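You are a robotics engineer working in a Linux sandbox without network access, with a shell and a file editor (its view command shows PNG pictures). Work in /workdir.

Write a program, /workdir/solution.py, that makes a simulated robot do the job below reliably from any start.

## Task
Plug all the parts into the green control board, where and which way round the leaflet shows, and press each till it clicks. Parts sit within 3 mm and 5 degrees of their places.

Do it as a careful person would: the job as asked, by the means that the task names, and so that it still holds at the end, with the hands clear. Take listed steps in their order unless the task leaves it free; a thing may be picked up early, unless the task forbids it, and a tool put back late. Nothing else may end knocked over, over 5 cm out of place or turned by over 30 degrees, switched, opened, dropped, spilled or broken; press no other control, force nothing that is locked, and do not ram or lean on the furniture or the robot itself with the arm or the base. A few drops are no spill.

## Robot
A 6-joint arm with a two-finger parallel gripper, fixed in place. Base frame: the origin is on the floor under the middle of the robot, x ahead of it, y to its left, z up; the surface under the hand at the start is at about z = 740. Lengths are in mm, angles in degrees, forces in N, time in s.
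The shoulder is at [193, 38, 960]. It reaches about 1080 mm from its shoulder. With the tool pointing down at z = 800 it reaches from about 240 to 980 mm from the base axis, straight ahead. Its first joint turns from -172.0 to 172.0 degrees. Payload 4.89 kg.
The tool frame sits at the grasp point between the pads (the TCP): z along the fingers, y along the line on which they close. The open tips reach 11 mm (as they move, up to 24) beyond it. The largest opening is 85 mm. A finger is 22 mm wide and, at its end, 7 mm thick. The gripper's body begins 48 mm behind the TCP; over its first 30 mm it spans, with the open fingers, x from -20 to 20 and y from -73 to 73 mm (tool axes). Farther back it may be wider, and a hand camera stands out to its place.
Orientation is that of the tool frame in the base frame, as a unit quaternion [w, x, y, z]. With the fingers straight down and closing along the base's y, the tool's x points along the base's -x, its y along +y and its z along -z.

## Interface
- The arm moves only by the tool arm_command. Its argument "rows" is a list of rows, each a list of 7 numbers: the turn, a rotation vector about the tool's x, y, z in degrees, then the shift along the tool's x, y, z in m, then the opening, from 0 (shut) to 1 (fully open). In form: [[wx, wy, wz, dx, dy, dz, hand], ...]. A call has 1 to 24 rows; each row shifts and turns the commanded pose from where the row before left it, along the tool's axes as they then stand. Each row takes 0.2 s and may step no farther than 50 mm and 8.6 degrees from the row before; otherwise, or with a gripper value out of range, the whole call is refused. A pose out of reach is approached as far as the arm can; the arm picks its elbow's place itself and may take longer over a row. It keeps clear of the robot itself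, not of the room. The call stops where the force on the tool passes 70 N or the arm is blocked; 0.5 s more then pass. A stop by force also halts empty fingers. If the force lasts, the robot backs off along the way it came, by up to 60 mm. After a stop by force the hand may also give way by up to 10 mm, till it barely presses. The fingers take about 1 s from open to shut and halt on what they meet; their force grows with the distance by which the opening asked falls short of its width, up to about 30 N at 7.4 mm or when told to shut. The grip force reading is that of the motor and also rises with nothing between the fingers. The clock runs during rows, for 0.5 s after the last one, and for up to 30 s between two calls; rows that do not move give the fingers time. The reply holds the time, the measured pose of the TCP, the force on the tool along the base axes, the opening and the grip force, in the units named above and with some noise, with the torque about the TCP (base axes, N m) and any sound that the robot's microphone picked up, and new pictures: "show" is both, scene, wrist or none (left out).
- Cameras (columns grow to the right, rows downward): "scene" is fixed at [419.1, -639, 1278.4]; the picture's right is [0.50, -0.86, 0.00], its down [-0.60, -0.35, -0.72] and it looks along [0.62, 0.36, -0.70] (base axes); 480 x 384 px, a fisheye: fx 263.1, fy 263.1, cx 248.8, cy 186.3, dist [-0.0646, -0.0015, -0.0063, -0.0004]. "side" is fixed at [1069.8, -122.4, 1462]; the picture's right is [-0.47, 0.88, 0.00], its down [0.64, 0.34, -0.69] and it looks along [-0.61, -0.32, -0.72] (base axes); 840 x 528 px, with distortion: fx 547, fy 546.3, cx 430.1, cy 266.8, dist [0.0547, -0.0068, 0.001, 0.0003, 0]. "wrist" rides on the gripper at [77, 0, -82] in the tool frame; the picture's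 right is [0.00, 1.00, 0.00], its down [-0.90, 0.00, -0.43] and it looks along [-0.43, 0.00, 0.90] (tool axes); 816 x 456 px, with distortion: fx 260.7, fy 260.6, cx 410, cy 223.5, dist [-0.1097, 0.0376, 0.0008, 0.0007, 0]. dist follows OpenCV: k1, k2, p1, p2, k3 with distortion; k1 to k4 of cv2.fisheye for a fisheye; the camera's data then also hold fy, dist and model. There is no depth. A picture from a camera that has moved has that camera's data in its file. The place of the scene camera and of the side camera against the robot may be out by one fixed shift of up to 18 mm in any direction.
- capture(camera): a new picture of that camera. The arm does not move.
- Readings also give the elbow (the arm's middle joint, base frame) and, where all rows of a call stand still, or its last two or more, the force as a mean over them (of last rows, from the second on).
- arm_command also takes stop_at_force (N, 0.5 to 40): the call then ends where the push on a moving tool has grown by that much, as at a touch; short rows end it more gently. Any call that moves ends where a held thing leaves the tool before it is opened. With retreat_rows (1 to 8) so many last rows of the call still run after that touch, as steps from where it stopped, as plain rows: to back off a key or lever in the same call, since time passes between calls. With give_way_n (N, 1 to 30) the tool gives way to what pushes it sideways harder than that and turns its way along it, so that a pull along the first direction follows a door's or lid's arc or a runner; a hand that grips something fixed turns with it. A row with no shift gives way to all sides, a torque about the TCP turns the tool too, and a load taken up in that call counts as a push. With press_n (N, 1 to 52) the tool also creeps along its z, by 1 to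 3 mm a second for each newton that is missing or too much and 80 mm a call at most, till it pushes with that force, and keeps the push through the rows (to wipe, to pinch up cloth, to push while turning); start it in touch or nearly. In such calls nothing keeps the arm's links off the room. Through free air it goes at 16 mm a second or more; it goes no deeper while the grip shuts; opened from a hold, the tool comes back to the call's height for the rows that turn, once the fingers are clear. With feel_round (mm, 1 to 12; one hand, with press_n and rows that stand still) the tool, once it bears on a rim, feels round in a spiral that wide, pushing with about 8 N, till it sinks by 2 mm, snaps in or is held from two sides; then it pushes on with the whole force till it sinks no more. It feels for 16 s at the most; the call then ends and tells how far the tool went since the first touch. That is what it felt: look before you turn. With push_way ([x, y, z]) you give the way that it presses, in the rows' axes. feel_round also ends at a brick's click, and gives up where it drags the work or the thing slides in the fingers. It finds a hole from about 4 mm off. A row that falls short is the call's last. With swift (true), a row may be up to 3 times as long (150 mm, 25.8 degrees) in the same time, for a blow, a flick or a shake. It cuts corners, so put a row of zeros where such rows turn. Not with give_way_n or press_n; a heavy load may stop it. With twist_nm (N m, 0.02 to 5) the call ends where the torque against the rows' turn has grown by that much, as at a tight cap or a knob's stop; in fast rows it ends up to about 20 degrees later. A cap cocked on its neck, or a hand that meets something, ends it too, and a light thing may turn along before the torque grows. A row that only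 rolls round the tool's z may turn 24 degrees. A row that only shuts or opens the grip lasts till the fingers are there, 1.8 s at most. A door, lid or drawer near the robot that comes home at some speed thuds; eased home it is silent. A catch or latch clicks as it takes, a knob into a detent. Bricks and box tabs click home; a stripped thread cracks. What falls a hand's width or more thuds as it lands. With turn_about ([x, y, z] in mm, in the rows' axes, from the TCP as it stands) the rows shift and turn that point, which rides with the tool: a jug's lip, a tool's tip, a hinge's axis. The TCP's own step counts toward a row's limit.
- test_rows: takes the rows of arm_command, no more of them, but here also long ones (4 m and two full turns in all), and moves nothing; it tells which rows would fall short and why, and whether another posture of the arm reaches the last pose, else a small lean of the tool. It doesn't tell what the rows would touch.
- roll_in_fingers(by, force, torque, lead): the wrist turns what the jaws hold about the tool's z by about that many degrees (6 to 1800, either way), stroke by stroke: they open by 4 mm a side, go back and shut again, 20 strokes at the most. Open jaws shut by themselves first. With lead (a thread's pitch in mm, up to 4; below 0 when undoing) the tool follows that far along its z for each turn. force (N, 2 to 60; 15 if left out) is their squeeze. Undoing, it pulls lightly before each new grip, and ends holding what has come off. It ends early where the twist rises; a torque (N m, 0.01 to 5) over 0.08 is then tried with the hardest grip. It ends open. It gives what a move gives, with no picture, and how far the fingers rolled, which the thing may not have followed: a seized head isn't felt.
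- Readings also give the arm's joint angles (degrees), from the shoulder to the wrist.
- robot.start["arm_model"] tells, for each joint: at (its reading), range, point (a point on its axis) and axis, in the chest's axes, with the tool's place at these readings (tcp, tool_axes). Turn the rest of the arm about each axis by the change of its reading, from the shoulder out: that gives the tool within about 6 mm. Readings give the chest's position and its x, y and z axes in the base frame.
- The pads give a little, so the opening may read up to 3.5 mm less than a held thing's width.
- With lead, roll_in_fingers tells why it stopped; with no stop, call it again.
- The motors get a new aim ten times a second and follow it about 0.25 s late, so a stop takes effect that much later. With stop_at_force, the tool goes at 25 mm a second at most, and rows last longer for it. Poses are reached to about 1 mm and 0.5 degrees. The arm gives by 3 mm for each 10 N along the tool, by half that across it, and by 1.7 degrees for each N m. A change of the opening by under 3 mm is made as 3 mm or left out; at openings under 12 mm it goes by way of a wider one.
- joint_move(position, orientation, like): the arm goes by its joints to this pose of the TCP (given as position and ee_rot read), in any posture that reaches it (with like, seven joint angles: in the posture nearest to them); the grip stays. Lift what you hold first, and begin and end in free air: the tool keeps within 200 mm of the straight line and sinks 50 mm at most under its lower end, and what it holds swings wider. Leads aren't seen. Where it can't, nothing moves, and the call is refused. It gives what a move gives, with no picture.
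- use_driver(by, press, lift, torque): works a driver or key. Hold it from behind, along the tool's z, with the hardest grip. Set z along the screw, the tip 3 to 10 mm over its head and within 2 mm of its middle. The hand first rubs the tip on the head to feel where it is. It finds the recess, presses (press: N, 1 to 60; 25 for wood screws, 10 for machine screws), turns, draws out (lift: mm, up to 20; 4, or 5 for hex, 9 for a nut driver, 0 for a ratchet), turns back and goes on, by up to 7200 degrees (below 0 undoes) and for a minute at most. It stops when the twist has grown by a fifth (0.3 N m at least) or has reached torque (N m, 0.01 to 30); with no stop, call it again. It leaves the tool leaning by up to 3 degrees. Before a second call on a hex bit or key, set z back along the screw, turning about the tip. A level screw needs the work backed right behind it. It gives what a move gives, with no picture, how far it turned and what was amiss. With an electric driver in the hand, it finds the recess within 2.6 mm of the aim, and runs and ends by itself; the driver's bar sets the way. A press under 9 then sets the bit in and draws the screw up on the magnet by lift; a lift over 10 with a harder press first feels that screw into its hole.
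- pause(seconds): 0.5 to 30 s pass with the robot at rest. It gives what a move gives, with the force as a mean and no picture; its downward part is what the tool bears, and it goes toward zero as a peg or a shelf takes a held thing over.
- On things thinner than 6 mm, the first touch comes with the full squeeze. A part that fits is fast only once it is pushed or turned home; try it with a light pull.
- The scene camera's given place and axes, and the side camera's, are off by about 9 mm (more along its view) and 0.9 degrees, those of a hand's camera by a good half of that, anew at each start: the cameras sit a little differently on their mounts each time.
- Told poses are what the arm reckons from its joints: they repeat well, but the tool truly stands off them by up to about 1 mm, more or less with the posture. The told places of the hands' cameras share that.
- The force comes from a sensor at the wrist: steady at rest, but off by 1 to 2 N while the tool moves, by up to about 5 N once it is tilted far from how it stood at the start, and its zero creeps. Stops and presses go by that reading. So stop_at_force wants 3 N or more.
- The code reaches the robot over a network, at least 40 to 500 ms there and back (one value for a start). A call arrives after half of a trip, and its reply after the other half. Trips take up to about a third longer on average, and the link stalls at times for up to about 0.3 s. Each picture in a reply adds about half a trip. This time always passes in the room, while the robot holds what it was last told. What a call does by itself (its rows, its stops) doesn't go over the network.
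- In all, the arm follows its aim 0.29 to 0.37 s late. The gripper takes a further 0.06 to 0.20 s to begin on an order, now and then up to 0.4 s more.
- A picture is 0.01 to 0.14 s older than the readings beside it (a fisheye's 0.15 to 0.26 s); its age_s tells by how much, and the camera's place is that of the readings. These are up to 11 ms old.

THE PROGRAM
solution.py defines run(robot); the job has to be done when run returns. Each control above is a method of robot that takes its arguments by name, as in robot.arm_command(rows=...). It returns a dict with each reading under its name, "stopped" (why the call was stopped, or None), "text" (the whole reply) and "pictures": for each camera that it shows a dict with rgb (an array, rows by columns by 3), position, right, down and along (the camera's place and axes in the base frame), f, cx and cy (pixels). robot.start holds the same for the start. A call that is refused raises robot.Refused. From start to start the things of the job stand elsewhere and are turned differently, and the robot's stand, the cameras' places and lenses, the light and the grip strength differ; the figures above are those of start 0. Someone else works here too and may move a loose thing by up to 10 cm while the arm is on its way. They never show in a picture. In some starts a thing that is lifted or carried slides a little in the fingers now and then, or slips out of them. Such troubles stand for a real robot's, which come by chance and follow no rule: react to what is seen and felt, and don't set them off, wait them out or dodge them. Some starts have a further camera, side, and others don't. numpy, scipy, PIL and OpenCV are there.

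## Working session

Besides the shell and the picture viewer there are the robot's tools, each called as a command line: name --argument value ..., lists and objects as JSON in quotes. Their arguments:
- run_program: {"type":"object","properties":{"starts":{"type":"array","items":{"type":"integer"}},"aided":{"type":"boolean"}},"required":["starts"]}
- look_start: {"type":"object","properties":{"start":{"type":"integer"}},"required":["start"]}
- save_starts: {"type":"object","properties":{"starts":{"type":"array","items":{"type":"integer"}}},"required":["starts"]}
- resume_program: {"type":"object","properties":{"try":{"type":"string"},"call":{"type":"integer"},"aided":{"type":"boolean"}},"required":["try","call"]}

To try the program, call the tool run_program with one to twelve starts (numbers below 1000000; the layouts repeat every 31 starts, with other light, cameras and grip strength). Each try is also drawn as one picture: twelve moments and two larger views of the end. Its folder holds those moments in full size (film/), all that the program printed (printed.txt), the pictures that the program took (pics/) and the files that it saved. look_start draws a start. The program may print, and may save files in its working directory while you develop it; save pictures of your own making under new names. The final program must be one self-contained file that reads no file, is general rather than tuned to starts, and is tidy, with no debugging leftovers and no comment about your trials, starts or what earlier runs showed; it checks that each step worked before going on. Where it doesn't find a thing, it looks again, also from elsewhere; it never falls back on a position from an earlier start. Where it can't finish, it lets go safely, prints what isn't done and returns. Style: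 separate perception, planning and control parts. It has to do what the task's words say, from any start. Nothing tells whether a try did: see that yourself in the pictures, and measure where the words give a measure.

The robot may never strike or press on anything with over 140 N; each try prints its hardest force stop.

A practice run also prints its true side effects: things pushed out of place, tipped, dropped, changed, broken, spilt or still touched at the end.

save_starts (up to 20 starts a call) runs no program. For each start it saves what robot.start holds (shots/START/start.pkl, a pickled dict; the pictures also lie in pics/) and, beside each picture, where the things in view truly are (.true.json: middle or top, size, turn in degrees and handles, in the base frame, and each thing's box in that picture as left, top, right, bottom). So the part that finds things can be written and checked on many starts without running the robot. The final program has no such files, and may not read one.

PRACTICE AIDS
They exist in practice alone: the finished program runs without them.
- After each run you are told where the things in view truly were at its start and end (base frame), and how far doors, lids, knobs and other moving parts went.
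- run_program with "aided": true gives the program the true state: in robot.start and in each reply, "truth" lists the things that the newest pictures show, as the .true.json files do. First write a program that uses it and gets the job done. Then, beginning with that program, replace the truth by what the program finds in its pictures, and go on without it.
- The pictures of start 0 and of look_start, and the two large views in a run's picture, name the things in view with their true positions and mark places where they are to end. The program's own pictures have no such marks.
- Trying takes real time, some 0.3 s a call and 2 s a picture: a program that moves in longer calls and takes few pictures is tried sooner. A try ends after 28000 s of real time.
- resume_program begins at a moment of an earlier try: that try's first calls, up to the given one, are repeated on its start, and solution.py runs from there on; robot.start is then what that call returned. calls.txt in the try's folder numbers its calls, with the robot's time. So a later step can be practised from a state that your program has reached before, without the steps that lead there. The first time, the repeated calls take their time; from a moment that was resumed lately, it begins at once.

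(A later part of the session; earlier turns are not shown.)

```bash
cd /workdir && sed -n 381,680p src/c_perception.py
```

```text
    rows = np.arange(len(points))
    inner = likeness[rows, :, colours.max(0)]
    before, after = (np.where(colour[:, None] < 0, 1.15 - inner, likeness[rows, :, colour])
                     for colour in colours)
    strength = slope[:, 1:-1] / (slope[:, 1:-1] + 30) * np.sqrt(before[:, 1:-7] * after[:, 7:-1])
    strength *= (slope[:, 1:-1] >= slope[:, 2:]) & (slope[:, 1:-1] > slope[:, :-2])
    strength *= view.read(lines)[1][:, 4:-4]
    best = (strength * np.exp(-(steps[4:-4] / (1.3 * reach)) ** 2)).argmax(1)
    weights = np.clip((strength[rows, best] - 0.05) / 0.22, 0, 1)
    offsets = steps[4 + best] + 0.5 * vertex(*(slope[rows, best + k] for k in range(3))).clip(-1, 1)
    shades = np.array(list(PALETTE.values()))[np.maximum(colours, GROUND[0])]
    contrasts = np.clip(norm(shades[0] - shades[1], axis=1) / 110, 0.25, 1) ** 2
    return Trace(points, pixels + offsets[:, None] * normals, normals, weights, contrasts)


def refine(shape, at, views, doubts, things=(), axes=np.eye(3), reaches=(5, 3, 2, 1.5)):
    """Fit a pose to the outlines in the views.

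    The doubts tell how far it may turn about and move along the given axes.
    """
    pivot = pose(axes, apply(at, shape.middle))
    local = inverse(pivot) @ at
    values = np.zeros(6)
    for reach in reaches:
        traces = [(view.lens, inverse(view.pose) @ pivot,
                   trace_outline(shape, pivot @ twist(values) @ local, view, reach, things))
                  for view in views]

        def residuals(candidate):
            moved = twist(candidate) @ local
            misses = [trace.misses(lens, to_camera @ moved) * trace.weights for lens, to_camera, trace in traces]
            return np.concatenate([np.concatenate(misses) / (0.3 * reach), 3 * candidate / doubts])

        values = solve_robustly(residuals, values, 4, 1.0, exact=6)
    return pivot @ twist(values) @ local


def outline_support(shape, at, view, things):
    """The share of the shape's outline that the view confirms, and how many points it shows.

    The outline may be shifted a little as a whole, as the arm knows its own place only so well.
    """
    trace = trace_outline(shape, at, view, 2.5, things)
    misses = trace.misses(view.lens, inverse(view.pose) @ at)
    shifts = np.array(list(product(np.arange(-1.2, 1.3, 0.4), repeat=2)))
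    hits = np.exp(-((misses + shifts @ trace.normals.T) / 1.1) ** 2) * np.minimum(2 * trace.weights, 1)
    return (hits @ trace.contrasts).max() / (trace.contrasts.sum() + 1e-6), len(misses)


class Patch:
    """The colours that a view shows round a point, as evidence for something new there."""

    def __init__(self, view, centre, half_size, cell, things):
        self.origin, self.centre, self.cell = view.origin, centre, cell
        sight = unit(centre - view.origin)
        right = unit(np.cross(view.pose[:3, 1], sight))
        self.axes = np.array([right, np.cross(sight, right)])
        self.half = int(np.ceil(half_size / cell))
        steps = np.arange(-self.half, self.half + 1) * cell
        self.points = centre + np.stack(np.meshgrid(steps, steps), -1) @ self.axes
        colours, self.seen = view.sample(self.points)
        self.costs = colour_costs(colours)
        self.depths, known = (values.reshape(self.seen.shape) for values in
                              first_hits(things, self.origin, self.points.reshape(-1, 3)))
        self.gains = (ground_costs(self.costs, known, 2.5 / cell)[..., None] - self.costs) * self.seen[..., None]

    def draw(self, shape, at, points):
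        """Depth and colour (-1 where it misses) of the shape along the rays through the points."""
        rays = unit(points.reshape(-1, 3) - self.origin) @ at[:3, :3]
        depth, solid = shape.cast(apply(inverse(at), self.origin), rays)
        return depth, np.where(np.isfinite(depth), shape.colours[solid], -1)

    def search(self, shape, poses):
        """For poses centred on the patch: the evidence at the best shift, and that shift."""
        size = int(np.ceil(shape.radius / self.cell))
        inner = slice(self.half - size, self.half + size + 1)
        drawn = np.array([self.draw(shape, at, self.points[inner, inner])[1] for at in poses])
        scores = 0
        for colour in np.unique(shape.colours):
            windows = np.lib.stride_tricks.sliding_window_view(self.gains[..., colour], (2 * size + 1,) * 2)
            scores = scores + np.float32(drawn == colour) @ windows.reshape(len(windows) ** 2, -1).T
        rows, columns = np.divmod(scores.argmax(1), len(windows))
        return scores.max(1) * self.cell ** 2, (np.c_[columns, rows] - inner.start) * self.cell @ self.axes

    def weigh(self, shape, at):
        """The evidence for the shape at this pose, and the share of its colours that match."""
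        depth, colours = self.draw(shape, at, self.points)
        shown = np.flatnonzero((colours >= 0) & self.seen.ravel() & (depth < self.depths.ravel() + 4))
        gains, costs = (values.reshape(-1, len(COLOURS))[shown, colours[shown]]
                        for values in (self.gains, self.costs))
        return gains.sum() * self.cell ** 2, (1 - costs / MISMATCH).sum() / max(len(shown), 1)


def ground_costs(costs, known, slack):
    """How unlike the bench, or the known things within slack cells, each pixel is."""
    ground = np.minimum(costs[..., GROUND[0]], costs[..., GROUND[1]] + 0.7)
    kernel = np.ones((2 * int(slack) + 1,) * 2, np.uint8)
    for colour in np.unique(known):
        near = cv2.dilate(np.uint8(known == colour), kernel) > 0
        ground = np.where(near, np.minimum(ground, costs[..., colour]), ground)
    return ground


@dataclass
class Verdict:
    evidence: float          # for the part as against the background, in mm squared
    colour: float            # share of its area that has the right colour
    outline: float           # share of its outline that is found

    @property
    def quality(self):
        return self.colour * self.outline

    @property
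    def score(self):
        return max(self.evidence, 1.0) * (0.25 + self.quality)


def judge(shape, at, views, things):
    """How well the views, weighted by what they show of it, bear out a shape at a pose."""
    middle = apply(at, shape.middle)
    rows, weights = [], []
    for view in views:
        support, count = outline_support(shape, at, view, things)
        rows.append((*Patch(view, middle, shape.radius, 0.8, things).weigh(shape, at), support))
        weights.append(count * view.resolution(middle) + 1e-6)
    return Verdict(*np.average(rows, 0, weights))


# ---- loose parts ----

CONVINCING = 0.3         # the least quality at which a part counts as found


MAP_CELL = 1.5


def compare_with_scene(view, scene, height):
    """For a map at this height over the bench: its points, and what the view shows at them.

    The masks tell where it shows the bare bench, something known, and something unknown.
    """
    frame = scene.bench @ shift(z=height)
    colours, seen = view.flat(frame, WORK_RADIUS, MAP_CELL)
    steps = (np.arange(len(seen)) - len(seen) // 2) * MAP_CELL
    points = apply(frame, np.stack([*np.meshgrid(steps, steps), np.zeros(seen.shape)], -1))
    seen &= scene.is_open(points) & (norm(points - view.origin, axis=-1) < view.lens.focal[0] / 0.5)
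    known = np.full(seen.shape, GROUND[0])
    known[seen] = first_hits(scene.things(), view.origin, points[seen])[1]
    costs = colour_costs(colours)
    telling = [i for i, name in enumerate(COLOURS) if name not in ("silver", "white", "pcb")]
    unknown = seen & (ground_costs(costs, known, 2) - costs[..., telling].min(-1) > 1.2)
    bare = seen & (known == GROUND[0]) & (costs[..., GROUND[0]] < 2)
    return points, bare, seen & (known != GROUND[0]), unknown


def find_spots(view, scene):
    """(strength, point) of the places where something lies that isn't yet accounted for."""
    def blurred(mask, sigma):
        return cv2.GaussianBlur(np.float32(mask), (0, 0), sigma / MAP_CELL)

    points, bare, known, unknown = compare_with_scene(view, scene, 8)
    response = (blurred(unknown, 5) - 0.6 * blurred(unknown, 15)) * (blurred(bare | known, 20) > 0.22)
    peaks = (response == cv2.dilate(response, np.ones((13, 13)))) & (response > 0.25)
    return sorted(zip(response[peaks], points[peaks]), key=lambda spot: -spot[0])


def find_clutter(views, scene):
    """Points over the leads and whatever else lies on the bench, besides the known things."""
    votes = 0.0
    for view in views:
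        points, bare, _, unknown = compare_with_scene(view, scene, 2)
        votes = votes + (1.0 * unknown - (bare & ~unknown)) / norm(points - view.origin, axis=-1) ** 3
    return points[votes > 0] + 3 * UP


def find_bench_points(scene):
    """A grid over the span of the board and the parts, all of which lie on the bench."""
    span = np.vstack([apply(scene.board, BOARD.corners), *[part.middle for part in scene.loose]])
    edges = ConvexHull(span[:, :2]).equations
    points = apply(scene.bench, list(product(range(-400, 401, 20), range(-400, 401, 20), [0])))
    return points[(points[:, :2] @ edges[:, :2].T + edges[:, 2] < 0).all(1)]


def best_views(views, point, count):
    """The views that show the point best."""
    def worth(view):
        return view.shows(point, 22) ** 2 * view.resolution(point) * unit(view.origin - point)[2]
    return sorted((view for view in views if view.shows(point, 10) > 0.6), key=worth, reverse=True)[:count]


def levels_under(point, scene):
    """The heights over the bench on which a part at this point may lie."""
    x, y, _ = np.abs(apply(inverse(scene.board), point))
    if x < 125 and y < 95:
        return [BOARD_HEIGHT + 3] * bool(x < 105 and y < 75) + [5.0] * bool(x > 95 or y > 65)
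    if scene.holder is not None and (np.abs(apply(inverse(scene.holder), point)[:2]) < (128, 38)).all():
        return [3.0]
    return [0.0]


def guess_poses(kind, patch, floor, any_tilt):
    """(evidence, pose) for the ways in which the kind could lie on the floor in the patch."""
    shape = kind.shape
    attitudes = [rest for rest, _ in kind.rests]
    if any_tilt:
        attitudes = [turn("x", tilt) @ turn("z", roll) for tilt in np.arange(0, 181, 22.5)
                     for roll in np.arange(0, 360 / kind.symmetry, 22.5 / max(np.sin(np.radians(tilt)), 0.01))]
    turns = np.array([turn("z", yaw) @ attitude for attitude in attitudes for yaw in range(0, 360, 15)])
    turns[:, :3, 3] = 0
    middles = spread(turns, shape.middle[None])[:, 0]
    heights = floor + middles[:, 2] - spread(turns, shape.corners)[..., 2].min(1)

    def placed(targets):
        sights = targets - patch.origin
        poses = turns.copy()
        poses[:, :3, 3] = patch.origin + sights * ((heights - patch.origin[2]) / sights[..., 2])[:, None] - middles
        return poses

    evidence, shifts = patch.search(shape, placed(patch.centre))
    poses, guesses = placed(patch.centre + shifts), []
    for index in np.argsort(-evidence)[:150]:
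        if len(guesses) < 8 and all(turn_between(kind, poses[index], other) > 35 for _, other in guesses):
            guesses.append((evidence[index], poses[index]))
    return guesses


def turn_between(kind, first, second):
    """The angle between two poses of a part, but for turns that make no difference to it."""
    traces = [np.trace(first[:3, :3].T @ (second @ twin)[:3, :3]) for twin in kind.twins]
    return np.degrees(np.arccos(np.clip((max(traces) - 1) / 2, -1, 1)))


def lies_flat(kind, at, scene):
    """Whether a part at this pose is on the bare bench, in one of its ways to rest."""
    lowest = apply(at, kind.shape.corners)[:, 2].min() - scene.bench[2, 3]
    return (levels_under(apply(at, kind.shape.middle), scene) == [0.0] and abs(lowest) < 1.5
            and level_out(kind, at, 0, 4) is not at)


def settle(kind, at, views, scene, things, reaches=(5, 3, 2, 1.5)):
    """Refine the pose of a part that lies flat on the bench, or anyhow on something else."""
    doubts = (20, 20, 30, 15, 15, 10)
    if lies_flat(kind, at, scene):
        at, doubts = level_out(kind, at, scene.bench[2, 3], 4), (0.4, 0.4, 30, 15, 15, 0.4)
    return refine(kind.shape, at, views, doubts, things, reaches=reaches)


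def level_out(kind, at, floor, limit):
    """The nearest pose in which the part rests on the floor, if it is within limit degrees."""
    ups = np.array([(rest @ twin)[2, :3] for rest, _ in kind.rests for twin in kind.twins])
    up = ups[(ups @ at[2, :3]).argmax()]
    if up @ at[2, :3] < np.cos(np.radians(limit)):
        return at
    righting = pose(Rotation.align_vectors([UP], [at[:3, :3] @ up])[0].as_matrix())
    at = turned_about(apply(at, kind.shape.middle), righting) @ at
    return shift(z=floor - apply(at, kind.shape.corners)[:, 2].min()) @ at


def identify(point, views, kinds, scene, without=None, any_tilt=False):
    """The part of one of these kinds that best explains the views at a point, or None."""
    views = best_views(views, point, 3)
    if not views:
        return None
    things = scene.things(without)
    guesses = []
    for kind in kinds:
        patch = Patch(views[0], point, kind.shape.radius + 16, kind.shape.radius / 15, things)
        marked = patch.gains[..., [COLOURS.index(name) for name in kind.mark]].max(-1) > 1.2
        if marked.sum() * patch.cell ** 2 > 10:
            for level in levels_under(point, scene):
                found = guess_poses(kind, patch, scene.bench[2, 3] + level, any_tilt)
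                guesses += [(evidence, kind, at) for evidence, at in found[:8 if len(kinds) == 1 else 3]]
    guesses.sort(key=lambda guess: -guess[0])
    best, best_score = None, 0.0
    for evidence, kind, at in guesses[:8]:
        if evidence > max(100.0, 0.6 * guesses[0][0]):
            at = settle(kind, at, views, scene, things)
            verdict = judge(kind.shape, at, views, things)
            if verdict.score > best_score:
                best, best_score = Part(kind, at, views, verdict), verdict.score
    return best


# ---- a part in the hand ----

def locate_in_hand(kind, expected, view, things):
    """The held part's pose in the tool's frame, and the verdict on it.

    Between the pads it can slide along the tool's x and z, and turn about its y.
    """
    shape, axes = kind.shape, view.tool[:3, :3]
    at = refine(shape, view.tool @ expected, [view], (0.5, 3, 0.7, 0.5, 0.6, 0.5), things, axes)
    return inverse(view.tool) @ at, judge(shape, at, [view], things)
```

```bash
cd /workdir && cat src/d_planning.py
```

```text
# ======================================================================================
# Planning: what the arm can reach, how to grasp and regrasp, and which way to go
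# ======================================================================================

HOVER = 36.0             # the hand comes and goes straight over this height
MAX_LEAN = 66.0          # of the tool from the vertical
REGRASP_COST = 5.0
SLACK = {"source": 3.0, "bench": 3.0, "pocket": 3.0, "socket": 2.0}  # of each open finger


class Kinematics:
    """The six-joint arm with its elbow up, measured from the robot's own model of it."""

    def __init__(self, start):
        model = start["arm_model"]
        points = np.array(model["point"]) + start["chest position"]
        axes = np.array(model["axis"])
        self.base = points[0]
        self.upper = norm(np.cross(points[3] - points[1], axes[1]))
        self.fore = norm(np.cross(points[4] - points[3], axes[1]))
        self.aside = (points[5] - points[0]) @ axes[1]
        self.wrist = norm(np.cross(points[6] - points[5], axes[6]))
        self.tool = (np.add(model["tcp"], start["chest position"]) - points[5]) @ axes[6]
        self.limits = np.delete(model["range"], 2, 0) + (6, -6)
        self.limits[2, 0], self.limits[4] = 12, (24, 156)  # clear of the singular postures

    def solve(self, tools, leeway=0.0):
        """Joint angles (NaN out of reach) and the centres of balls that cover wrist and forearm."""
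        x, z = tools[:, :3, 0], tools[:, :3, 2]
        centre = tools[:, :3, 3] - self.tool * z - self.base
        swing = np.arctan2(centre[:, 1], centre[:, 0]) - np.arcsin(
            np.minimum(self.aside / norm(centre[:, :2], axis=1), 1))
        ahead = np.c_[np.cos(swing), np.sin(swing), 0 * swing]
        left = np.cross(UP, ahead)
        link = unit(np.cross(z, left))
        pitch = np.arctan2(-link[:, 2], (link * ahead).sum(1))
        end = centre - self.wrist * link - self.aside * left
        reach, height = (end * ahead).sum(1), end[:, 2]
        bend = np.arccos(np.clip((reach ** 2 + height ** 2 - self.upper ** 2 - self.fore ** 2)
                                 / (2 * self.upper * self.fore), -1, 1))
        lift = np.arctan2(reach, height) - np.arctan2(self.fore * np.sin(bend),
                                                      self.upper + self.fore * np.cos(bend))
        joints = np.degrees(np.c_[swing, lift, bend, lift + bend - pitch,
                                  np.arccos(np.clip((z * left).sum(1), -1, 1)),
                                  np.arctan2((x * np.cross(link, z)).sum(1), -(x * link).sum(1))])
        beyond = (joints < self.limits[:, 0] - leeway) | (joints > self.limits[:, 1] + leeway)
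        inward = np.minimum(reach + 80, norm(tools[:, :2, 3] - self.base[:2], axis=1)) < 280 - 5 * leeway
        joints[beyond.any(1) | inward] = np.nan
        elbow = self.upper * (np.sin(lift)[:, None] * ahead + np.cos(lift)[:, None] * UP)
        balls = [centre + 55 * z, centre, centre - 25 * z, centre - 50 * link,
                 centre - (self.wrist + 20) * link, end + 70 * left, end - 15 * left,
                 0.8 * end + 0.2 * elbow, 0.6 * end + 0.4 * elbow]
        return joints, np.stack(balls, 1) + self.base

    def forward(self, joints):
        swing, lift, bend, first, second, roll = joints.T
        return (shift(*self.base) @ turn("z", swing) @ turn("y", lift) @ shift(z=self.upper)
                @ turn("y", bend) @ shift(0, self.aside, self.fore) @ turn("y", -first)
                @ shift(self.wrist) @ turn("x", 90 - second) @ turn("y", 180) @ turn("z", roll)
                @ shift(z=self.tool))


class Relief:
    """The height of the obstacles over each spot of the bench."""

    def __init__(self, frame, cell, reach, solids=(), points=np.zeros((0, 3))):
        self.to_grid = np.diag([1 / cell, 1 / cell, 1, 1]) @ shift(reach, reach) @ inverse(frame)
        self.cell = cell
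        heights = np.zeros((int(2 * reach / cell),) * 2, np.float32)
        x, y, z = np.clip(apply(self.to_grid, points), 0, len(heights) - 1).T
        heights[np.int32(y + 0.5), np.int32(x + 0.5)] = z
        for corners in sorted((apply(self.to_grid, solid.corners) for solid in solids),
                              key=lambda corners: corners[:, 2].max()):
            outline = cv2.convexHull(np.int32(corners[:, :2] * 16))
            cv2.fillConvexPoly(heights, outline, float(corners[:, 2].max()), shift=4)
        self.grown = {0: heights}

    def clearances(self, tools, points, margin):
        """For each tool pose, the heights of its points over all that is within margin of them."""
        if margin not in self.grown:
            size = 2 * int(round(margin / self.cell)) + 1
            self.grown[margin] = cv2.dilate(
                self.grown[0], cv2.getStructuringElement(cv2.MORPH_ELLIPSE, (size, size)))
        heights = self.grown[margin]
        placed = spread(np.float32(self.to_grid @ tools), np.float32(points))
        cells = np.clip(placed[..., :2] + 0.5, 0, len(heights) - 1).astype(np.int32)
        return placed[..., 2] - heights[cells[..., 1], cells[..., 0]]

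    def clearance(self, tools, points, margin):
        return self.clearances(tools, points, margin).min(1)

    def arm_is_clear(self, balls):
        return self.clearance(np.eye(4)[None], balls, 52) > 54


@cache
def finger_points(opening, slack):
    """Points on both fingers' lower ends, at this opening and with slack more on each side."""
    points = [Shape(finger(width)[:2], spacing=3.5).edge_samples[0]
              for width in (opening, min(opening + 2 * slack, FULL_OPENING))]
    points = np.vstack([points[0][points[0][:, 1] < opening / 2 + 1], finger(opening)[0].corners,
                        points[1][points[1][:, 1] > opening / 2 + slack + 1]])
    return np.vstack([points, points * (1, -1, 1)])


@cache
def body_points(opening):
    """Points on the rest of the hand."""
    links = finger(opening)[2:]
    solids = [*links, *[link.moved(turn("z", 180)) for link in links], *PALM, CAMERA_BODY]
    return np.vstack([solid.corners for solid in solids]
                     + [Shape([CAMERA_BODY], spacing=9).edge_samples[0]])


def hover_over(tool, height=HOVER):
    """The tool drawn back upward, in the plane of its pads."""
    closing = tool[:3, 1]
    return shift(*height * unit(UP - closing[2] * closing)) @ tool


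# ---- grasps ----

@dataclass
class Grasps:
    """Ways to hold one kind of part."""

    tools: np.ndarray        # tool poses in the part's frame
    widths: np.ndarray
    costs: np.ndarray        # high for small patches of contact, far from the part's middle
    press_costs: np.ndarray  # high where pressing the part home would turn it in the fingers

    def __getitem__(self, chosen):
        return Grasps(*[values[chosen] for values in vars(self).values()])


class Faces:
    """What two pads that close along one of a part's axes can touch of it."""

    STEP = 0.7

    def __init__(self, kind, axis):
        self.kind, self.closing = kind, np.eye(3)[axis]
        shape = kind.shape
        ranges = [np.arange(low + 0.3, high, self.STEP) for low, high in zip(shape.low, shape.high)]
        ranges[axis] = [0.0]
        points = np.array(list(product(*ranges)))
        depths = []
        for side in (1, -1):
            source = shape.middle + 4000 * side * self.closing
            depths.append(source @ self.closing * side - shape.cast(source, unit(points - source))[0])
        solid = np.isfinite(depths).all(0)
        self.points, self.depths = points[solid], np.array(depths)[:, solid]

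    def hold(self, tip, approach):
        """Width, middle along the closing axis, cost and press cost of pads that end at tip."""
        offsets = self.points - tip
        covered = ((np.abs(offsets @ np.cross(self.closing, approach)) < PAD_WIDTH / 2 - 0.7)
                   & (offsets @ approach < -0.7) & (offsets @ approach > -PAD_LENGTH))
        if not covered.any():
            return None
        depths = self.depths[:, covered]
        outer = depths.max(1)
        patches = [self.points[covered][touching] for touching in depths > outer[:, None] - 0.45]
        low = np.max([patch.min(0) for patch in patches], 0) - 1.6
        high = np.min([patch.max(0) for patch in patches], 0) + 1.6
        patch = min((patch[((patch > low) & (patch < high)).all(1)] for patch in patches), key=len)
        if len(patch) * self.STEP ** 2 < 8 or (outer < self.depths.max(1) - 1.0).any():
            return None
        centre, size = patch.mean(0), np.sqrt(patch.var(0).sum())
        lever = np.cross(centre - self.kind.mass_centre, self.closing)
        cost = (3.2 / size) ** 2 + (norm(lever) / 9) ** 2
        overhang = np.cross(centre, self.closing)[2]
        return outer.sum(), (outer[0] - outer[1]) / 2, cost, (overhang / size) ** 2 + 0.5 * cost


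@cache
def grasps_of(kind):
    found = []
    for axis in (0, 2) if kind.symmetry > 2 else (0, 1, 2):
        faces = Faces(kind, axis)
        for pitch in np.arange(0, 360, 5.0):
            approach = Rotation.from_rotvec(np.radians(pitch) * faces.closing).apply(
                np.roll(faces.closing, 1))
            across = np.cross(faces.closing, approach)
            middle = kind.mass_centre @ approach
            for aside, depth in product((-9, -4.5, 0, 4.5, 9), np.arange(middle - 7, middle + 10, 1.3)):
                tip = depth * approach + (kind.mass_centre @ across + aside) * across
                held = faces.hold(tip, approach)
                if held is None or held[2] > 5:
                    continue
                width, offset, cost, press_cost = held
                tool = pose(np.c_[across, faces.closing, approach],
                            tip + offset * faces.closing - fingertip(width) * approach)
                for side in (tool, tool @ turn("z", 180)):
                    found.append((side, width, cost + (aside / 12) ** 2, press_cost))
    return Grasps(*map(np.array, zip(*found)))


@dataclass(eq=False)
class Station:
    """A pose at which a part lies, or at which it may be put."""

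    pose: np.ndarray
    role: str                # "source", "bench", "pocket" or "socket"
    cost: float = 0.0
    seat: tuple = None       # of a socket


class Planner:
    """Plans the handling of one part, in one state of the scene."""

    def __init__(self, kinematics, scene, kind, without=None):
        self.kinematics, self.scene, self.kind = kinematics, scene, kind
        solids = scene.obstacles(without)
        self.fine = Relief(scene.bench, 0.5, WORK_RADIUS + 40, solids)
        self.coarse = Relief(scene.bench, 4.0, 900, solids)
        self.clutter = Relief(scene.bench, 1.0, WORK_RADIUS + 40, points=scene.clutter)

    def costs(self, tools, widths, slack, thorough=True):
        """What it costs to stand at each of these tool poses; inf where the arm can't."""
        costs = np.full(len(tools), np.inf)
        lean = angle_between(tools[:, :3, 2], -UP)
        tips = tools[:, 2, 3] + fingertip(widths) * tools[:, 2, 2] - np.abs(tools[:, 2, 0]) * 11
        index = np.flatnonzero((lean < MAX_LEAN) & (tips > self.scene.bench[2, 3] + 0.8))
        joints, balls = self.kinematics.solve(tools[index])
        above, _ = self.kinematics.solve(shift(z=HOVER + 10) @ tools[index])
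        fits = np.isfinite(joints + above).all(1) & self.coarse.arm_is_clear(balls)
        fits &= self.coarse.clearance(tools[index], CAMERA_BODY.corners, 4) > 6
        index, joints = index[fits], joints[fits]
        camera_low = np.maximum(-tools[index, 2, 0], 0)
        costs[index] = ((lean[index] / 50) ** 2 + 3 * camera_low ** 4 + (14 / joints[:, 2]) ** 2
                        + (np.abs(joints[:, 5]) / 175) ** 12)
        openings = np.ceil(widths[index] * 2) / 2
        for opening in np.unique(openings) if thorough else ():
            chosen = index[openings == opening]
            fingers = finger_points(opening, slack)
            body = self.coarse.clearance(tools[chosen], body_points(opening + 2 * slack), 8)
            tight = self.fine.clearance(tools[chosen], fingers, 0.5)
            roomy = self.fine.clearance(tools[chosen], fingers, 3)
            tangled = self.clutter.clearances(tools[chosen], fingers, 2) < 0
            costs[chosen] += np.where((body > 5) & (tight > 0.8), 0, np.inf)
            costs[chosen] += (1.5 * (roomy < 0.8) + 0.7 / np.maximum(tight, 0.8) + 4 / np.maximum(body, 5)
                              + np.sqrt(tangled.sum(1)) * 2)
        return costs

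    def options(self, station, grasps, thorough=True):
        """For each grasp, its least cost at the station and the part's pose for that."""
        poses = np.array([station.pose @ twin for twin in self.kind.twins])
        costs = np.array([self.costs(at @ grasps.tools, grasps.widths, SLACK[station.role], thorough)
                          for at in poses])
        if station.role == "socket":
            costs += grasps.press_costs
        return costs.min(0), poses[costs.argmin(0)]

    def first_leg(self, first_grasps, first_costs, goals):
        """The cheapest way to begin toward a goal, with regrasps on the way where it takes them.

        Returns the index of the first grasp and the station to go to, or None.
        """
        arrive = np.array([self.options(goal, first_grasps)[0] + goal.cost for goal in goals])
        total = first_costs + arrive
        if total.min() < first_costs.min() + REGRASP_COST + 3:
            chosen, grasp = np.unravel_index(total.argmin(), total.shape)
            return grasp, goals[chosen]
        grasps, stations = grasps_of(self.kind), goals + self.stops()
        is_goal = np.arange(len(stations)) < len(goals)
        extra = np.array([station.cost for station in stations])
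        arrive, onward = (np.array([self.options(s, held, s in goals)[0] for s in stations])
                          for held in (first_grasps, grasps))
        checked = is_goal.copy()
        while True:
            remaining, following = np.where(is_goal, extra, np.inf), np.full(len(stations), -1)
            for _ in range(3):
                holding = onward + remaining[:, None]
                leaving = onward + grasps.costs + holding.min(0)
                better = ~is_goal & (leaving.min(1) + REGRASP_COST + extra < remaining)
                following[better] = holding.argmin(0)[leaving.argmin(1)][better]
                remaining[better] = (leaving.min(1) + REGRASP_COST + extra)[better]
            total = first_costs + arrive + remaining[:, None]
            chosen, grasp = np.unravel_index(total.argmin(), total.shape)
            if not np.isfinite(total[chosen, grasp]):
                return None
            chain = [chosen]
            while following[chain[-1]] >= 0:
                chain.append(following[chain[-1]])
            if checked[chain].all():
                return grasp, stations[chosen]
            for index in np.array(chain)[~checked[chain]]:
                arrive[index] = self.options(stations[index], first_grasps)[0]
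                onward[index] = self.options(stations[index], grasps)[0]
                checked[index] = True

    def plan_pick(self, part, goals):
        """A grasp (one of Grasps), the tool's pose for it and where to take the part; or None."""
        grasps = grasps_of(self.kind)
        costs, poses = self.options(Station(part.pose, "source"), grasps)
        usable = np.flatnonzero(np.isfinite(costs))
        leg = self.first_leg(grasps[usable], (costs + grasps.costs)[usable], goals) if len(usable) else None
        if leg is None:
            return None
        best = usable[leg[0]]
        return grasps[[best]], poses[best] @ grasps.tools[best], leg[1]

    def plan_put(self, grasp, station):
        """The tool's pose that sets the held part at the station, or None."""
        costs, poses = self.options(station, grasp)
        return poses[0] @ grasp.tools[0] if np.isfinite(costs[0]) else None

    def plan_press(self, at):
        """The pose in which the shut fingertips stand just over the part's top, or None."""
        leans = [turn(axis, degrees) for axis in "xy" for degrees in range(-40, 41, 10)]
        tools = np.array([at @ turn("z", yaw) @ turn("y", 180) @ lean
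                          for yaw in range(0, 360, 90) for lean in leans])
        pad = finger(0.0)[0].corners
        tips = spread(tools, np.vstack([pad, pad * (1, -1, 1)]))
        lowest = tips[..., 2:] < tips[..., 2:].min(1, keepdims=True) + 1
        top = apply(at, (self.kind.shape.high[2] + 2) * UP)
        tools[:, :3, 3] += top - (tips * lowest).sum(1) / lowest.sum(1)
        costs = self.costs(shift(z=-10) @ tools, np.zeros(len(tools)), 0.0)
        return tools[costs.argmin()] if np.isfinite(costs.min()) else None

    def sockets(self):
        free = [seat for seat in self.kind.seats if (self.kind, seat) not in self.scene.seated]
        return [Station(self.scene.board @ shift(*seat), "socket", 3.0 * rank, seat)
                for rank, seat in enumerate(free)]

    def free_spots(self, count=3):
        """Frames on the bench with room all round, well within the arm's reach."""
        points = self.scene.bench_points
        frames = np.array([shift(*point) for point in points])
        room = sum((relief.clearance(frames, np.zeros((1, 3)), margin) > -0.5) * 1.0
                   for relief, margin in ((self.coarse, 48), (self.coarse, 64), (self.coarse, 88),
                                          (self.clutter, 25), (self.clutter, 35)))
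        worth = room - (norm(points[:, :2] - self.kinematics.base[:2], axis=1) / 200 - 3.2) ** 2
        worth[self.coarse.clearance(frames, np.zeros((1, 3)), 32) < -0.5] = -np.inf
        spots = []
        while len(spots) < count and np.isfinite(worth.max()):
            spots.append(frames[worth.argmax()])
            worth[norm(points - points[worth.argmax()], axis=1) < 110] = -np.inf
        return spots

    def rests_at(self, spots):
        """The steady ways to set the part down at these spots."""
        yaws = np.arange(0, 360 if self.kind.symmetry <= 2 else 1, 30)
        return [Station(spot @ turn("z", yaw) @ rest, "bench", 25 / tipping + 0.3 * rank)
                for (rank, spot), (rest, tipping), yaw in product(enumerate(spots), self.kind.rests, yaws)
                if tipping > 13 and np.abs(rest[2, :3]).max() > 0.995]

    def stops(self):
        """Where the part can be put down for a new grasp: on the bench, or in the holder."""
        stations = self.rests_at(self.free_spots(2))
        if self.scene.holder is not None:
            for (x, y, z), side in product(self.kind.pockets, (1, -1)):
                at = self.scene.holder @ shift(x, side * y, z) @ turn("z", 90 - 90 * side)
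                if self.fine.clearance(at[None], self.kind.shape.corners * (1, 1, 0), 3)[0] > -12:
                    stations.append(Station(at, "pocket", 2.0))
        return stations


# ---- viewpoints and routes ----

class Navigator:
    """Finds poses and ways in free air, for the hand at one opening with what it carries."""

    def __init__(self, kinematics, scene, opening, load=np.zeros((0, 3))):
        self.kinematics = kinematics
        unknown = LEAFLET_TOP + 10 if scene.leaflet is None else 24
        blanket = box(3000, 3000, 0, unknown, "table").moved(scene.bench)
        self.relief = Relief(scene.bench, 4.0, 900, scene.obstacles() + [blanket])
        opening = float(np.ceil(opening))
        self.points = np.vstack([finger_points(opening, 0.0)[::3], body_points(opening), load])

    def survey(self, tools, leeway=0.0):
        """For each tool pose: the joint angles, and the hand's clearance; -inf where the arm can't."""
        joints, balls = self.kinematics.solve(tools, leeway)
        possible = np.isfinite(joints).all(1) & self.relief.arm_is_clear(balls)
        clearance = np.full(len(tools), -np.inf)
        clearance[possible] = self.relief.clearance(tools[possible], self.points, 8)
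        return joints, clearance

    def viewpoint(self, target, distance, current, earlier=()):
        """A tool pose nearby from which the camera sees the target, and not as the earlier views."""
        tilt, azimuth, roll = np.array([(0, 0, roll) for roll in range(0, 360, 15)] + list(
            product((12, 24, 36, 48, 60), range(0, 360, 30), range(0, 360, 20)))).T
        aims = shift(*target) @ turn("z", azimuth) @ turn("y", tilt) @ turn("z", roll - azimuth)
        scales = (1.0, 1.2, 1.5, 2.0)
        cameras = np.vstack([aims @ shift(z=distance * scale) @ turn("x", 180 - 15) for scale in scales])
        tools = cameras @ inverse(CAMERA)
        joints, clearance = self.survey(tools)
        here = self.kinematics.solve(current[None], 10)[0]
        costs = (np.tile((tilt / 30) ** 2, len(scales)) + np.repeat(scales, len(tilt)) * 6
                 + np.nan_to_num(np.abs(joints - here).max(1)) / 120 + (20 / joints[:, 2]) ** 2)
        for view in earlier:
            sights = angle_between(cameras[:, :3, 3] - target, view.origin - target)
            sides = angle_between(cameras[:, :3, 0], view.pose[:3, 0])
            costs += 3 * np.exp(-(sights / 30) ** 2) + 1.5 * np.exp(-(sides / 50) ** 2)
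        costs[clearance < 15] = np.inf
        return tools[costs.argmin()] if np.isfinite(costs.min()) else None

    def risen(self, tool):
        """The tool raised straight up until it is free to go sideways, or as far as it gets."""
        tools = np.array([shift(z=height) @ tool for height in range(0, 330, 5)])
        joints, clearance = self.survey(tools, 4)
        reachable = np.logical_and.accumulate(np.isfinite(joints).all(1))
        return tools[np.where(reachable, np.minimum(clearance, 6), -np.inf).argmax()]

    def route(self, start, goal):
        """Closely spaced tool poses from over the start to over the goal, or None."""
        ends = np.array([self.risen(start), self.risen(goal)])
        joints, clearance = self.survey(ends, 5)
        if not np.isfinite(joints).all():
            return None
        shares = np.linspace(0, 1, 121)[:, None]
        bump = np.sin(np.pi * shares) ** 0.7
        wanted = min(5, clearance.min() - 1) + min(12, gap(*ends)[0] / 15) * bump[:, 0] ** 2
        postures = joints[0] + shares * (joints[1] - joints[0])
        for lift, straight in product((0, 15, 35, 70, 120, 200, 300), (True, False)):
            if straight:
                tools = self.kinematics.forward(postures)
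                tools[:, :3, 3] = (1 - shares) * ends[0, :3, 3] + shares * ends[1, :3, 3] + lift * bump * UP
            else:
                tools = self.kinematics.forward(postures - lift / 12 * bump * (0, 1, 0, 1, 0, 0))
            angles, clearance = self.survey(tools, 5)
            if (clearance > wanted).all() and np.abs(np.diff(angles, axis=0)).max() < 8:
                return tools
        return None
```

```bash
cd /workdir && cat src/e_control.py; cat dev/spy.py dev/dbg.py dev/m_survey.py mk.sh build.sh; ls dev runs
```

```text
# ======================================================================================
# Control: the arm, looking round, and the job itself
# ======================================================================================

MAX_ROWS = 24
TOUCH_FORCE = 4.0        # ends a careful move
PRESS_FORCE = 36.0       # sends a part home
WIDE = 60.0              # an opening that leaves the camera a free view


class Trouble(Exception):
    """A step didn't work out. The message tells what was seen or felt."""


@dataclass
class Hold:
    """The part in the hand."""

    kind: Kind
    grasp: Grasps

    @property
    def in_tool(self):
        return inverse(self.grasp.tools[0])


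class Arm:
    """Turns poses into the robot's rows, and keeps track of the hand and of what it holds."""

    def __init__(self, robot, scene):
        self.robot, self.scene, self.reading = robot, scene, robot.start
        self.kinematics = Kinematics(robot.start)
        self.offset = np.zeros(3)        # of the pose that the pictures tell from the one read
        self.aim = self.tool             # where the rows so far have sent the hand
        self.command = FULL_OPENING
        self.hold = None

    @property
    def tool(self):
        w, x, y, z = self.reading["ee_rot"]
        return pose(Rotation.from_quat((x, y, z, w)).as_matrix(), self.reading["position"] + self.offset)

    @property
    def opening(self):
        return float(np.clip(self.reading["grip_width"], 0, FULL_OPENING))

    def follow(self, tools, **options):
        """Send the hand through the poses, one row each. False if it was stopped on the way."""
        steps = [untwist(inverse(last) @ tool) for last, tool in zip([self.aim, *tools], tools)]
        rows = [[*step[:3].tolist(), *(step[3:] / 1000).tolist(), self.command / FULL_OPENING]
                for step in steps]
        for first in range(0, len(rows), MAX_ROWS):
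            try:
                self.reading = self.robot.arm_command(rows=rows[first:first + MAX_ROWS], **options)
            except self.robot.Refused as refusal:
                raise Trouble(f"a move was refused: {refusal}") from refusal
            if self.reading["stopped"] or "press_n" in options:
                self.aim = self.tool
                return False
            self.aim = tools[:first + MAX_ROWS][-1]
        return True

    @staticmethod
    def line(start, goal, step):
        distance, angle = gap(start, goal)
        count = max(1, int(np.ceil(max(distance / step, angle / 7))))
        return [blend(start, goal, (index + 1) / count) for index in range(count)]

    def move(self, goal, step=15.0):
        """Go straight to a pose in free air."""
        if not self.follow(self.line(self.aim, goal, step)):
            raise Trouble(f"the arm was stopped: {self.reading['stopped']}")

    def creep(self, goal, step=4.0):
        """Go straight toward a pose until the hand touches something. How far it stayed short."""
        self.follow(self.line(self.aim, goal, step), stop_at_force=TOUCH_FORCE)
        return gap(self.aim, goal)[0]

    def correct(self, tolerance):
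        """Make up for the distance by which the hand has missed its aim."""
        goal = self.aim
        for _ in range(3):
            if max(gap(self.tool, goal)) < tolerance:
                return
            self.aim = blend(goal, self.tool, 0.7 if max(gap(self.tool, goal)) < 1 else 1.0)
            self.move(goal)
        if max(gap(self.tool, goal)) > 3:
            raise Trouble("the arm falls short of its aim")

    def navigator(self):
        load = np.zeros((0, 3))
        if self.hold is not None:
            load = apply(self.hold.in_tool, self.hold.kind.shape.corners)
        return Navigator(self.kinematics, self.scene, max(self.opening, self.command), load)

    def travel(self, goal):
        """Go to a pose in free air, over and round the obstacles."""
        route = self.navigator().route(self.aim, goal)
        if route is None:
            raise Trouble("there is no free way for the arm")
        step = 40.0 if self.hold is None else 28.0
        tools = self.line(self.aim, route[0], 15) + [route[0]] if gap(self.aim, route[0])[0] > 1 else []
        for tool, following in zip(route, route[1:]):
            distance, angle = gap(tools[-1] if tools else self.aim, following)
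            if distance > step or angle > 8:
                tools.append(tool)
        tools += [route[-1]] * 2 + self.line(route[-1], goal, 15)
        if not self.follow(tools):
            raise Trouble(f"the arm was stopped: {self.reading['stopped']}")
        self.correct(1.5)

    def set_opening(self, opening):
        self.command = float(np.clip(opening, 0, FULL_OPENING))
        self.follow([self.aim])

    def press(self, force, feel=0.0):
        """Push straight down, feeling round for a hole if asked to. Whether something snapped."""
        options = {"feel_round": feel} if feel else {}
        way = (self.aim[:3, :3].T @ -UP).tolist()
        self.follow([self.aim] * (2 if feel else 8), press_n=force, push_way=way, **options)
        return any(sound in str(self.reading.get("heard")) for sound in ("snap", "click"))

    def picture(self):
        """A picture of the wrist camera, taken at rest."""
        self.follow([self.aim], show="wrist")
        picture = self.reading["pictures"]["wrist"]
        told = picture["position"] - self.tool[:3, :3] @ CAMERA[:3, 3]
        change = told - self.tool[:3, 3]
        self.offset, self.aim = self.offset + change, shift(*change) @ self.aim
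        return picture


class Scout:
    """Takes the wrist camera round, and keeps the scene up to date with what it shows."""

    def __init__(self, arm, scene):
        self.arm, self.scene, self.camera = arm, scene, Camera()

    def view(self):
        return self.camera.view(self.arm.picture(), self.arm.opening, self.scene)

    def look_at(self, target, distance, earlier=()):
        if self.arm.hold is None:
            self.arm.command = FULL_OPENING
        tool = self.arm.navigator().viewpoint(target, distance, self.arm.aim, earlier)
        if tool is None:
            raise Trouble(f"the camera can't be brought to see {np.round(target)}")
        self.arm.travel(tool)
        return self.view()

    # ---- the workplace ----

    def survey(self):
        """Find the board, the leaflet, the holder and the parts, and calibrate the camera."""
        scene = self.scene
        views = self.find_workplace()
        for _ in range(6):
            views.append(self.look_at(scene.board[:3, 3], 180, views[2:]))
            scene.board, agreeing = register_board(views[2:], scene.board, 14, scene.things(), True)
        if agreeing < 12:
            raise Trouble("the board's print can't be read")
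        scene.leaflet = find_leaflet(views, scene)[1]
        self.place_holder(views)
        self.search([kind for kind in KINDS for _ in kind.seats], scene.bench[:3, 3], views)
        scene.clutter, scene.bench_points = find_clutter(views, scene), find_bench_points(scene)

    def find_workplace(self):
        """Find the board and its leaflet from high above. Returns the last two views."""
        scene, base = self.scene, self.arm.kinematics.base
        pictures = self.arm.robot.start["pictures"]
        fixed = [Camera().view(picture, None) for name, picture in pictures.items() if name != "wrist"]
        sighted = sorted((found for view in fixed for found in find_boards([view], base, 1000)[:2]),
                         key=lambda found: -found[0])
        ring = [turn("z", bearing) @ shift(700, 0, BENCH_HEIGHT + BOARD_HEIGHT)
                for bearing in (0, -30, -60, 30, 60, -90, 90)]
        for scene.board in [at for score, at in sighted if score > 0.5] + ring:
            views = []
            for _ in range(4):
                try:
                    views.append(self.look_at(scene.board[:3, 3], 400, views))
                except Trouble:
                    break
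                score, board = find_boards(views, scene.board[:3, 3], 260)[0]
                if score < 0.55:
                    break
                scene.board = board
                fit, leaflet = find_leaflet(views, scene)
                if len(views) > 1 and fit > 0.42:
                    scene.leaflet = leaflet
                    return views[-2:]
        raise Trouble("the board and its leaflet weren't found")

    def place_holder(self, views):
        score, holder = find_holder(views, self.scene)
        self.scene.holder = None
        if score > 0.25:
            close = best_views(views, holder[:3, 3], 4)
            self.scene.holder = refine(HOLDER, holder, close, (0.1, 0.1, 5, 8, 8, 0.3), self.scene.things())

    # ---- loose parts ----

    def search(self, wanted, near, views):
        """Look round, adding to the views, until the scene holds the wanted kinds of parts."""
        scene = self.scene
        grid = apply(scene.leaflet, list(product(range(-360, 361, 120), range(-480, 1, 110), [0])))
        grid = grid[np.argsort(norm(grid - near, axis=1))]
        spots, visited = [], []
        for view in views:
            spots += self.take_stock(view, views)
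        for _ in range(30):
            missing = Counter(wanted) - Counter(part.kind for part in scene.loose)
            spots = [(strength, point) for strength, point in spots if not self.explained(point)
                     and all(norm(point - other) > 25 for other in visited)]
            strength, target = max(spots, key=lambda spot: spot[0], default=(0, None))
            unseen = [point for point in grid if all(norm(point - other) > 25 for other in visited)
                      and not any(v.resolution(point) > 0.8 and v.shows(point, 60) > 0.7 for v in views)]
            if not missing and (strength < 0.55 or len(visited) > 5):
                return
            if strength < 0.42 and unseen:
                target = unseen[0]
            if target is None:
                return
            visited.append(target)
            try:
                views.append(self.look_at(target, 190, best_views(views, target, 2)))
            except Trouble:
                continue
            spots += self.take_stock(views[-1], views)

    def explained(self, point):
        return any(norm(part.middle - point) < part.kind.shape.radius for part in self.scene.loose)

    def take_stock(self, view, views):
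        """Add the parts that a view newly shows to the scene. Returns the other spots in it."""
        doubtful = []
        for strength, point in find_spots(view, self.scene):
            if self.explained(point):
                continue
            part = None
            if view.resolution(point) > 0.85 and view in best_views(views, point, 2):
                part = identify(point, views, KINDS, self.scene)
            if part is not None and part.verdict.quality > CONVINCING:
                self.scene.loose.append(part)
            else:
                doubtful.append((strength, point))
        return doubtful


# ---------------- development only ----------------
import pickle, time, sys, traceback
np.set_printoptions(precision=2, suppress=True, linewidth=200)
LOG = []
T0 = time.process_time()
class Spy:
    def __init__(s, robot): s._r = robot; s.start = robot.start; s.Refused = robot.Refused; s.n = 0; s.truth = robot.start.get('truth')
    def arm_command(s, **k):
        r = s._r.arm_command(**k); s.n += 1
        if r.get('pictures'): s.truth = r.get('truth')
        opts = {a: b for a, b in k.items() if a not in ('rows', 'push_way')}
        if r['stopped'] or r.get('heard') or 'press_n' in k:
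            print(f"   #{s.n} t{r['time_s']} {opts} heard={r.get('heard')} went={r.get('the tool went since the first touch')} F={r['force']} w={r['grip_width']} :: {str(r['stopped'])[:100]}")
        return r
_view = Scout.view
def view(self):
    pic = {}
    orig = self.arm.picture
    def picture():
        pic['p'] = orig(); return pic['p']
    self.arm.picture = picture
    try: v = _view(self)
    finally: del self.arm.picture
    sc = self.scene; v.n = self.arm.robot.n
    LOG.append(dict(n=v.n, who=[f.name for f in traceback.extract_stack()[-5:-1]], pic={k: x for k, x in pic['p'].items() if k != 'rgb'}, opening=self.arm.opening,
                    correction=self.camera.correction.copy(), gain=self.camera.gain.copy(), board=sc.board, leaflet=sc.leaflet, holder=sc.holder,
                    loose=[(p.kind.name, p.pose) for p in sc.loose], seated=[(k.name, s) for k, s in sc.seated],
                    hold=None if self.arm.hold is None else (self.arm.hold.kind.name, self.arm.hold.in_tool), truth=self.arm.robot.truth,
                    offset=self.arm.offset.copy(), miss=untwist(inverse(self.arm.aim) @ self.arm.tool), time=self.arm.reading['time_s']))
    return v
Scout.view = view
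def dump(scene=None):
    pickle.dump(LOG, open('views.pkl', 'wb'))
    print('cpu', round(time.process_time() - T0))
import sys,time,pickle,os,json;sys.path[:0]=['/workdir','/workdir/dev'];os.chdir('/workdir')
from lib import *
from tplan import true_part,true_scene,KN,things as truth_things
np.set_printoptions(precision=2,suppress=True,linewidth=160)
def crop(view,P,half,n):
    P=np.array(P,float);al=unit(P-view.origin);r=view.pose[:3,0];r=unit(r-al*(r@al));d=np.cross(al,r)
    g=(np.arange(n)+.5-n/2)*2*half/n;u,v=np.meshgrid(g,g)
    im,seen=view.sample(P+u[...,None]*r+v[...,None]*d);im[~seen]*=(1,.6,.6)
    im=((im.clip(0,255)/255.)**.75*255).astype(np.uint8)
    def to(Q):
        e=Q-view.origin;e=e/(e@al)[:,None]*norm(P-view.origin)
        return np.c_[e@r,e@d]*n/2/half+n/2-.5
    return im,to
def overlay(view,shape,T,half=None,n=236,things=(),text=''):
    im,to=crop(view,apply(T,shape.middle),half or shape.radius*1.25,n)
    tr=trace_outline(shape,T,view,1.5,things);P,w=tr.points,tr.weights
    for q,ww in zip(to(apply(T,P)),w): cv2.circle(im,(int(q[0]*16),int(q[1]*16)),15,(int(255*(1-ww)),int(255*ww),int(255*ww)),-1,cv2.LINE_AA,4)
    for i,t in enumerate(text.split('\n')): cv2.putText(im,t,(3,12+13*i),0,.4,(255,255,0),1,cv2.LINE_AA)
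    return im
def sheet(ims,cols=8,name='pics/m.png'):
    ims=list(ims)+[ims[0]*0]*(-len(ims)%cols)
    cv2.imwrite(name,np.vstack([np.hstack(ims[i:i+cols]) for i in range(0,len(ims),cols)])[...,::-1])
import glob
def load(run):
    d=glob.glob(f'runs/{run}*')[0];L=pickle.load(open(d+'/views.pkl','rb'));files=sorted(glob.glob(d+'/pics/*_wrist.png'));files=files[len(files)-len(L):]
    cam=Camera();cam.correction=L[-1]['correction']
    for e,f in zip(L,files):
        e['pic']['rgb']=cv2.imread(f)[...,::-1].copy();cam.gain=e['gain'];e['view']=cam.view(e['pic'],e['opening']);e['view'].n=e['n']
    return L
def scene_of(e):
    return Scene(board=e['board'],leaflet=e['leaflet'],holder=e['holder'],loose=[Part(KN[n],T) for n,T in e['loose']],seated=[(KN[n],s) for n,s in e['seated']])
def run(robot):
    robot = Spy(robot); scene = Scene(); arm = Arm(robot, scene); scout = Scout(arm, scene)
    try:
        scout.survey()
        print('mount', untwist(scout.camera.correction), 'board', untwist(scene.board)[2:], 'views', len(LOG), 't', arm.reading['time_s'])
        for p in sorted(scene.loose, key=lambda p: KINDS.index(p.kind)):
            print(f'{p.kind.name:17} {p.middle.round()} up {p.pose[2,:3]} q {p.verdict.quality:.2f} ev {p.verdict.evidence:.0f}')
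        print('missing', [k.name for k in Counter([k for k in KINDS for _ in k.seats]) - Counter(p.kind for p in scene.loose)])
        scout.view()
    finally:
        dump()
#!/bin/sh
cd /workdir; ./build.sh; cat dev/lib.py dev/spy.py dev/$1.py > solution.py; python3 -c "import ast;ast.parse(open('solution.py').read())"
#!/bin/sh
cd /workdir; cat src/0_head.py src/[a-z]_*.py > ${1:-dev/lib.py}
dev:
ba.py
ba0.pkl
base.py
core0.py
dbg.py
e1.py
fit1.py
fit2.py
fit3.py
fit4.py
fit5.py
fit6.py
fit7.py
leaflets.pkl
lib.py
m_survey.py
poses0.pkl
show1.py
show2.py
show3.py
show4.py
spy.py
stats.py
t1.py
t2.py
t3.py
t4.py
t5.py
t6.py
t7.py
t8.py
tcol.py
tplan.py
xp.py

runs:
002_start1
004_start0
005_start0
006_start0
007_start0
008_start0
009_start0
010_start1
010_start2
```

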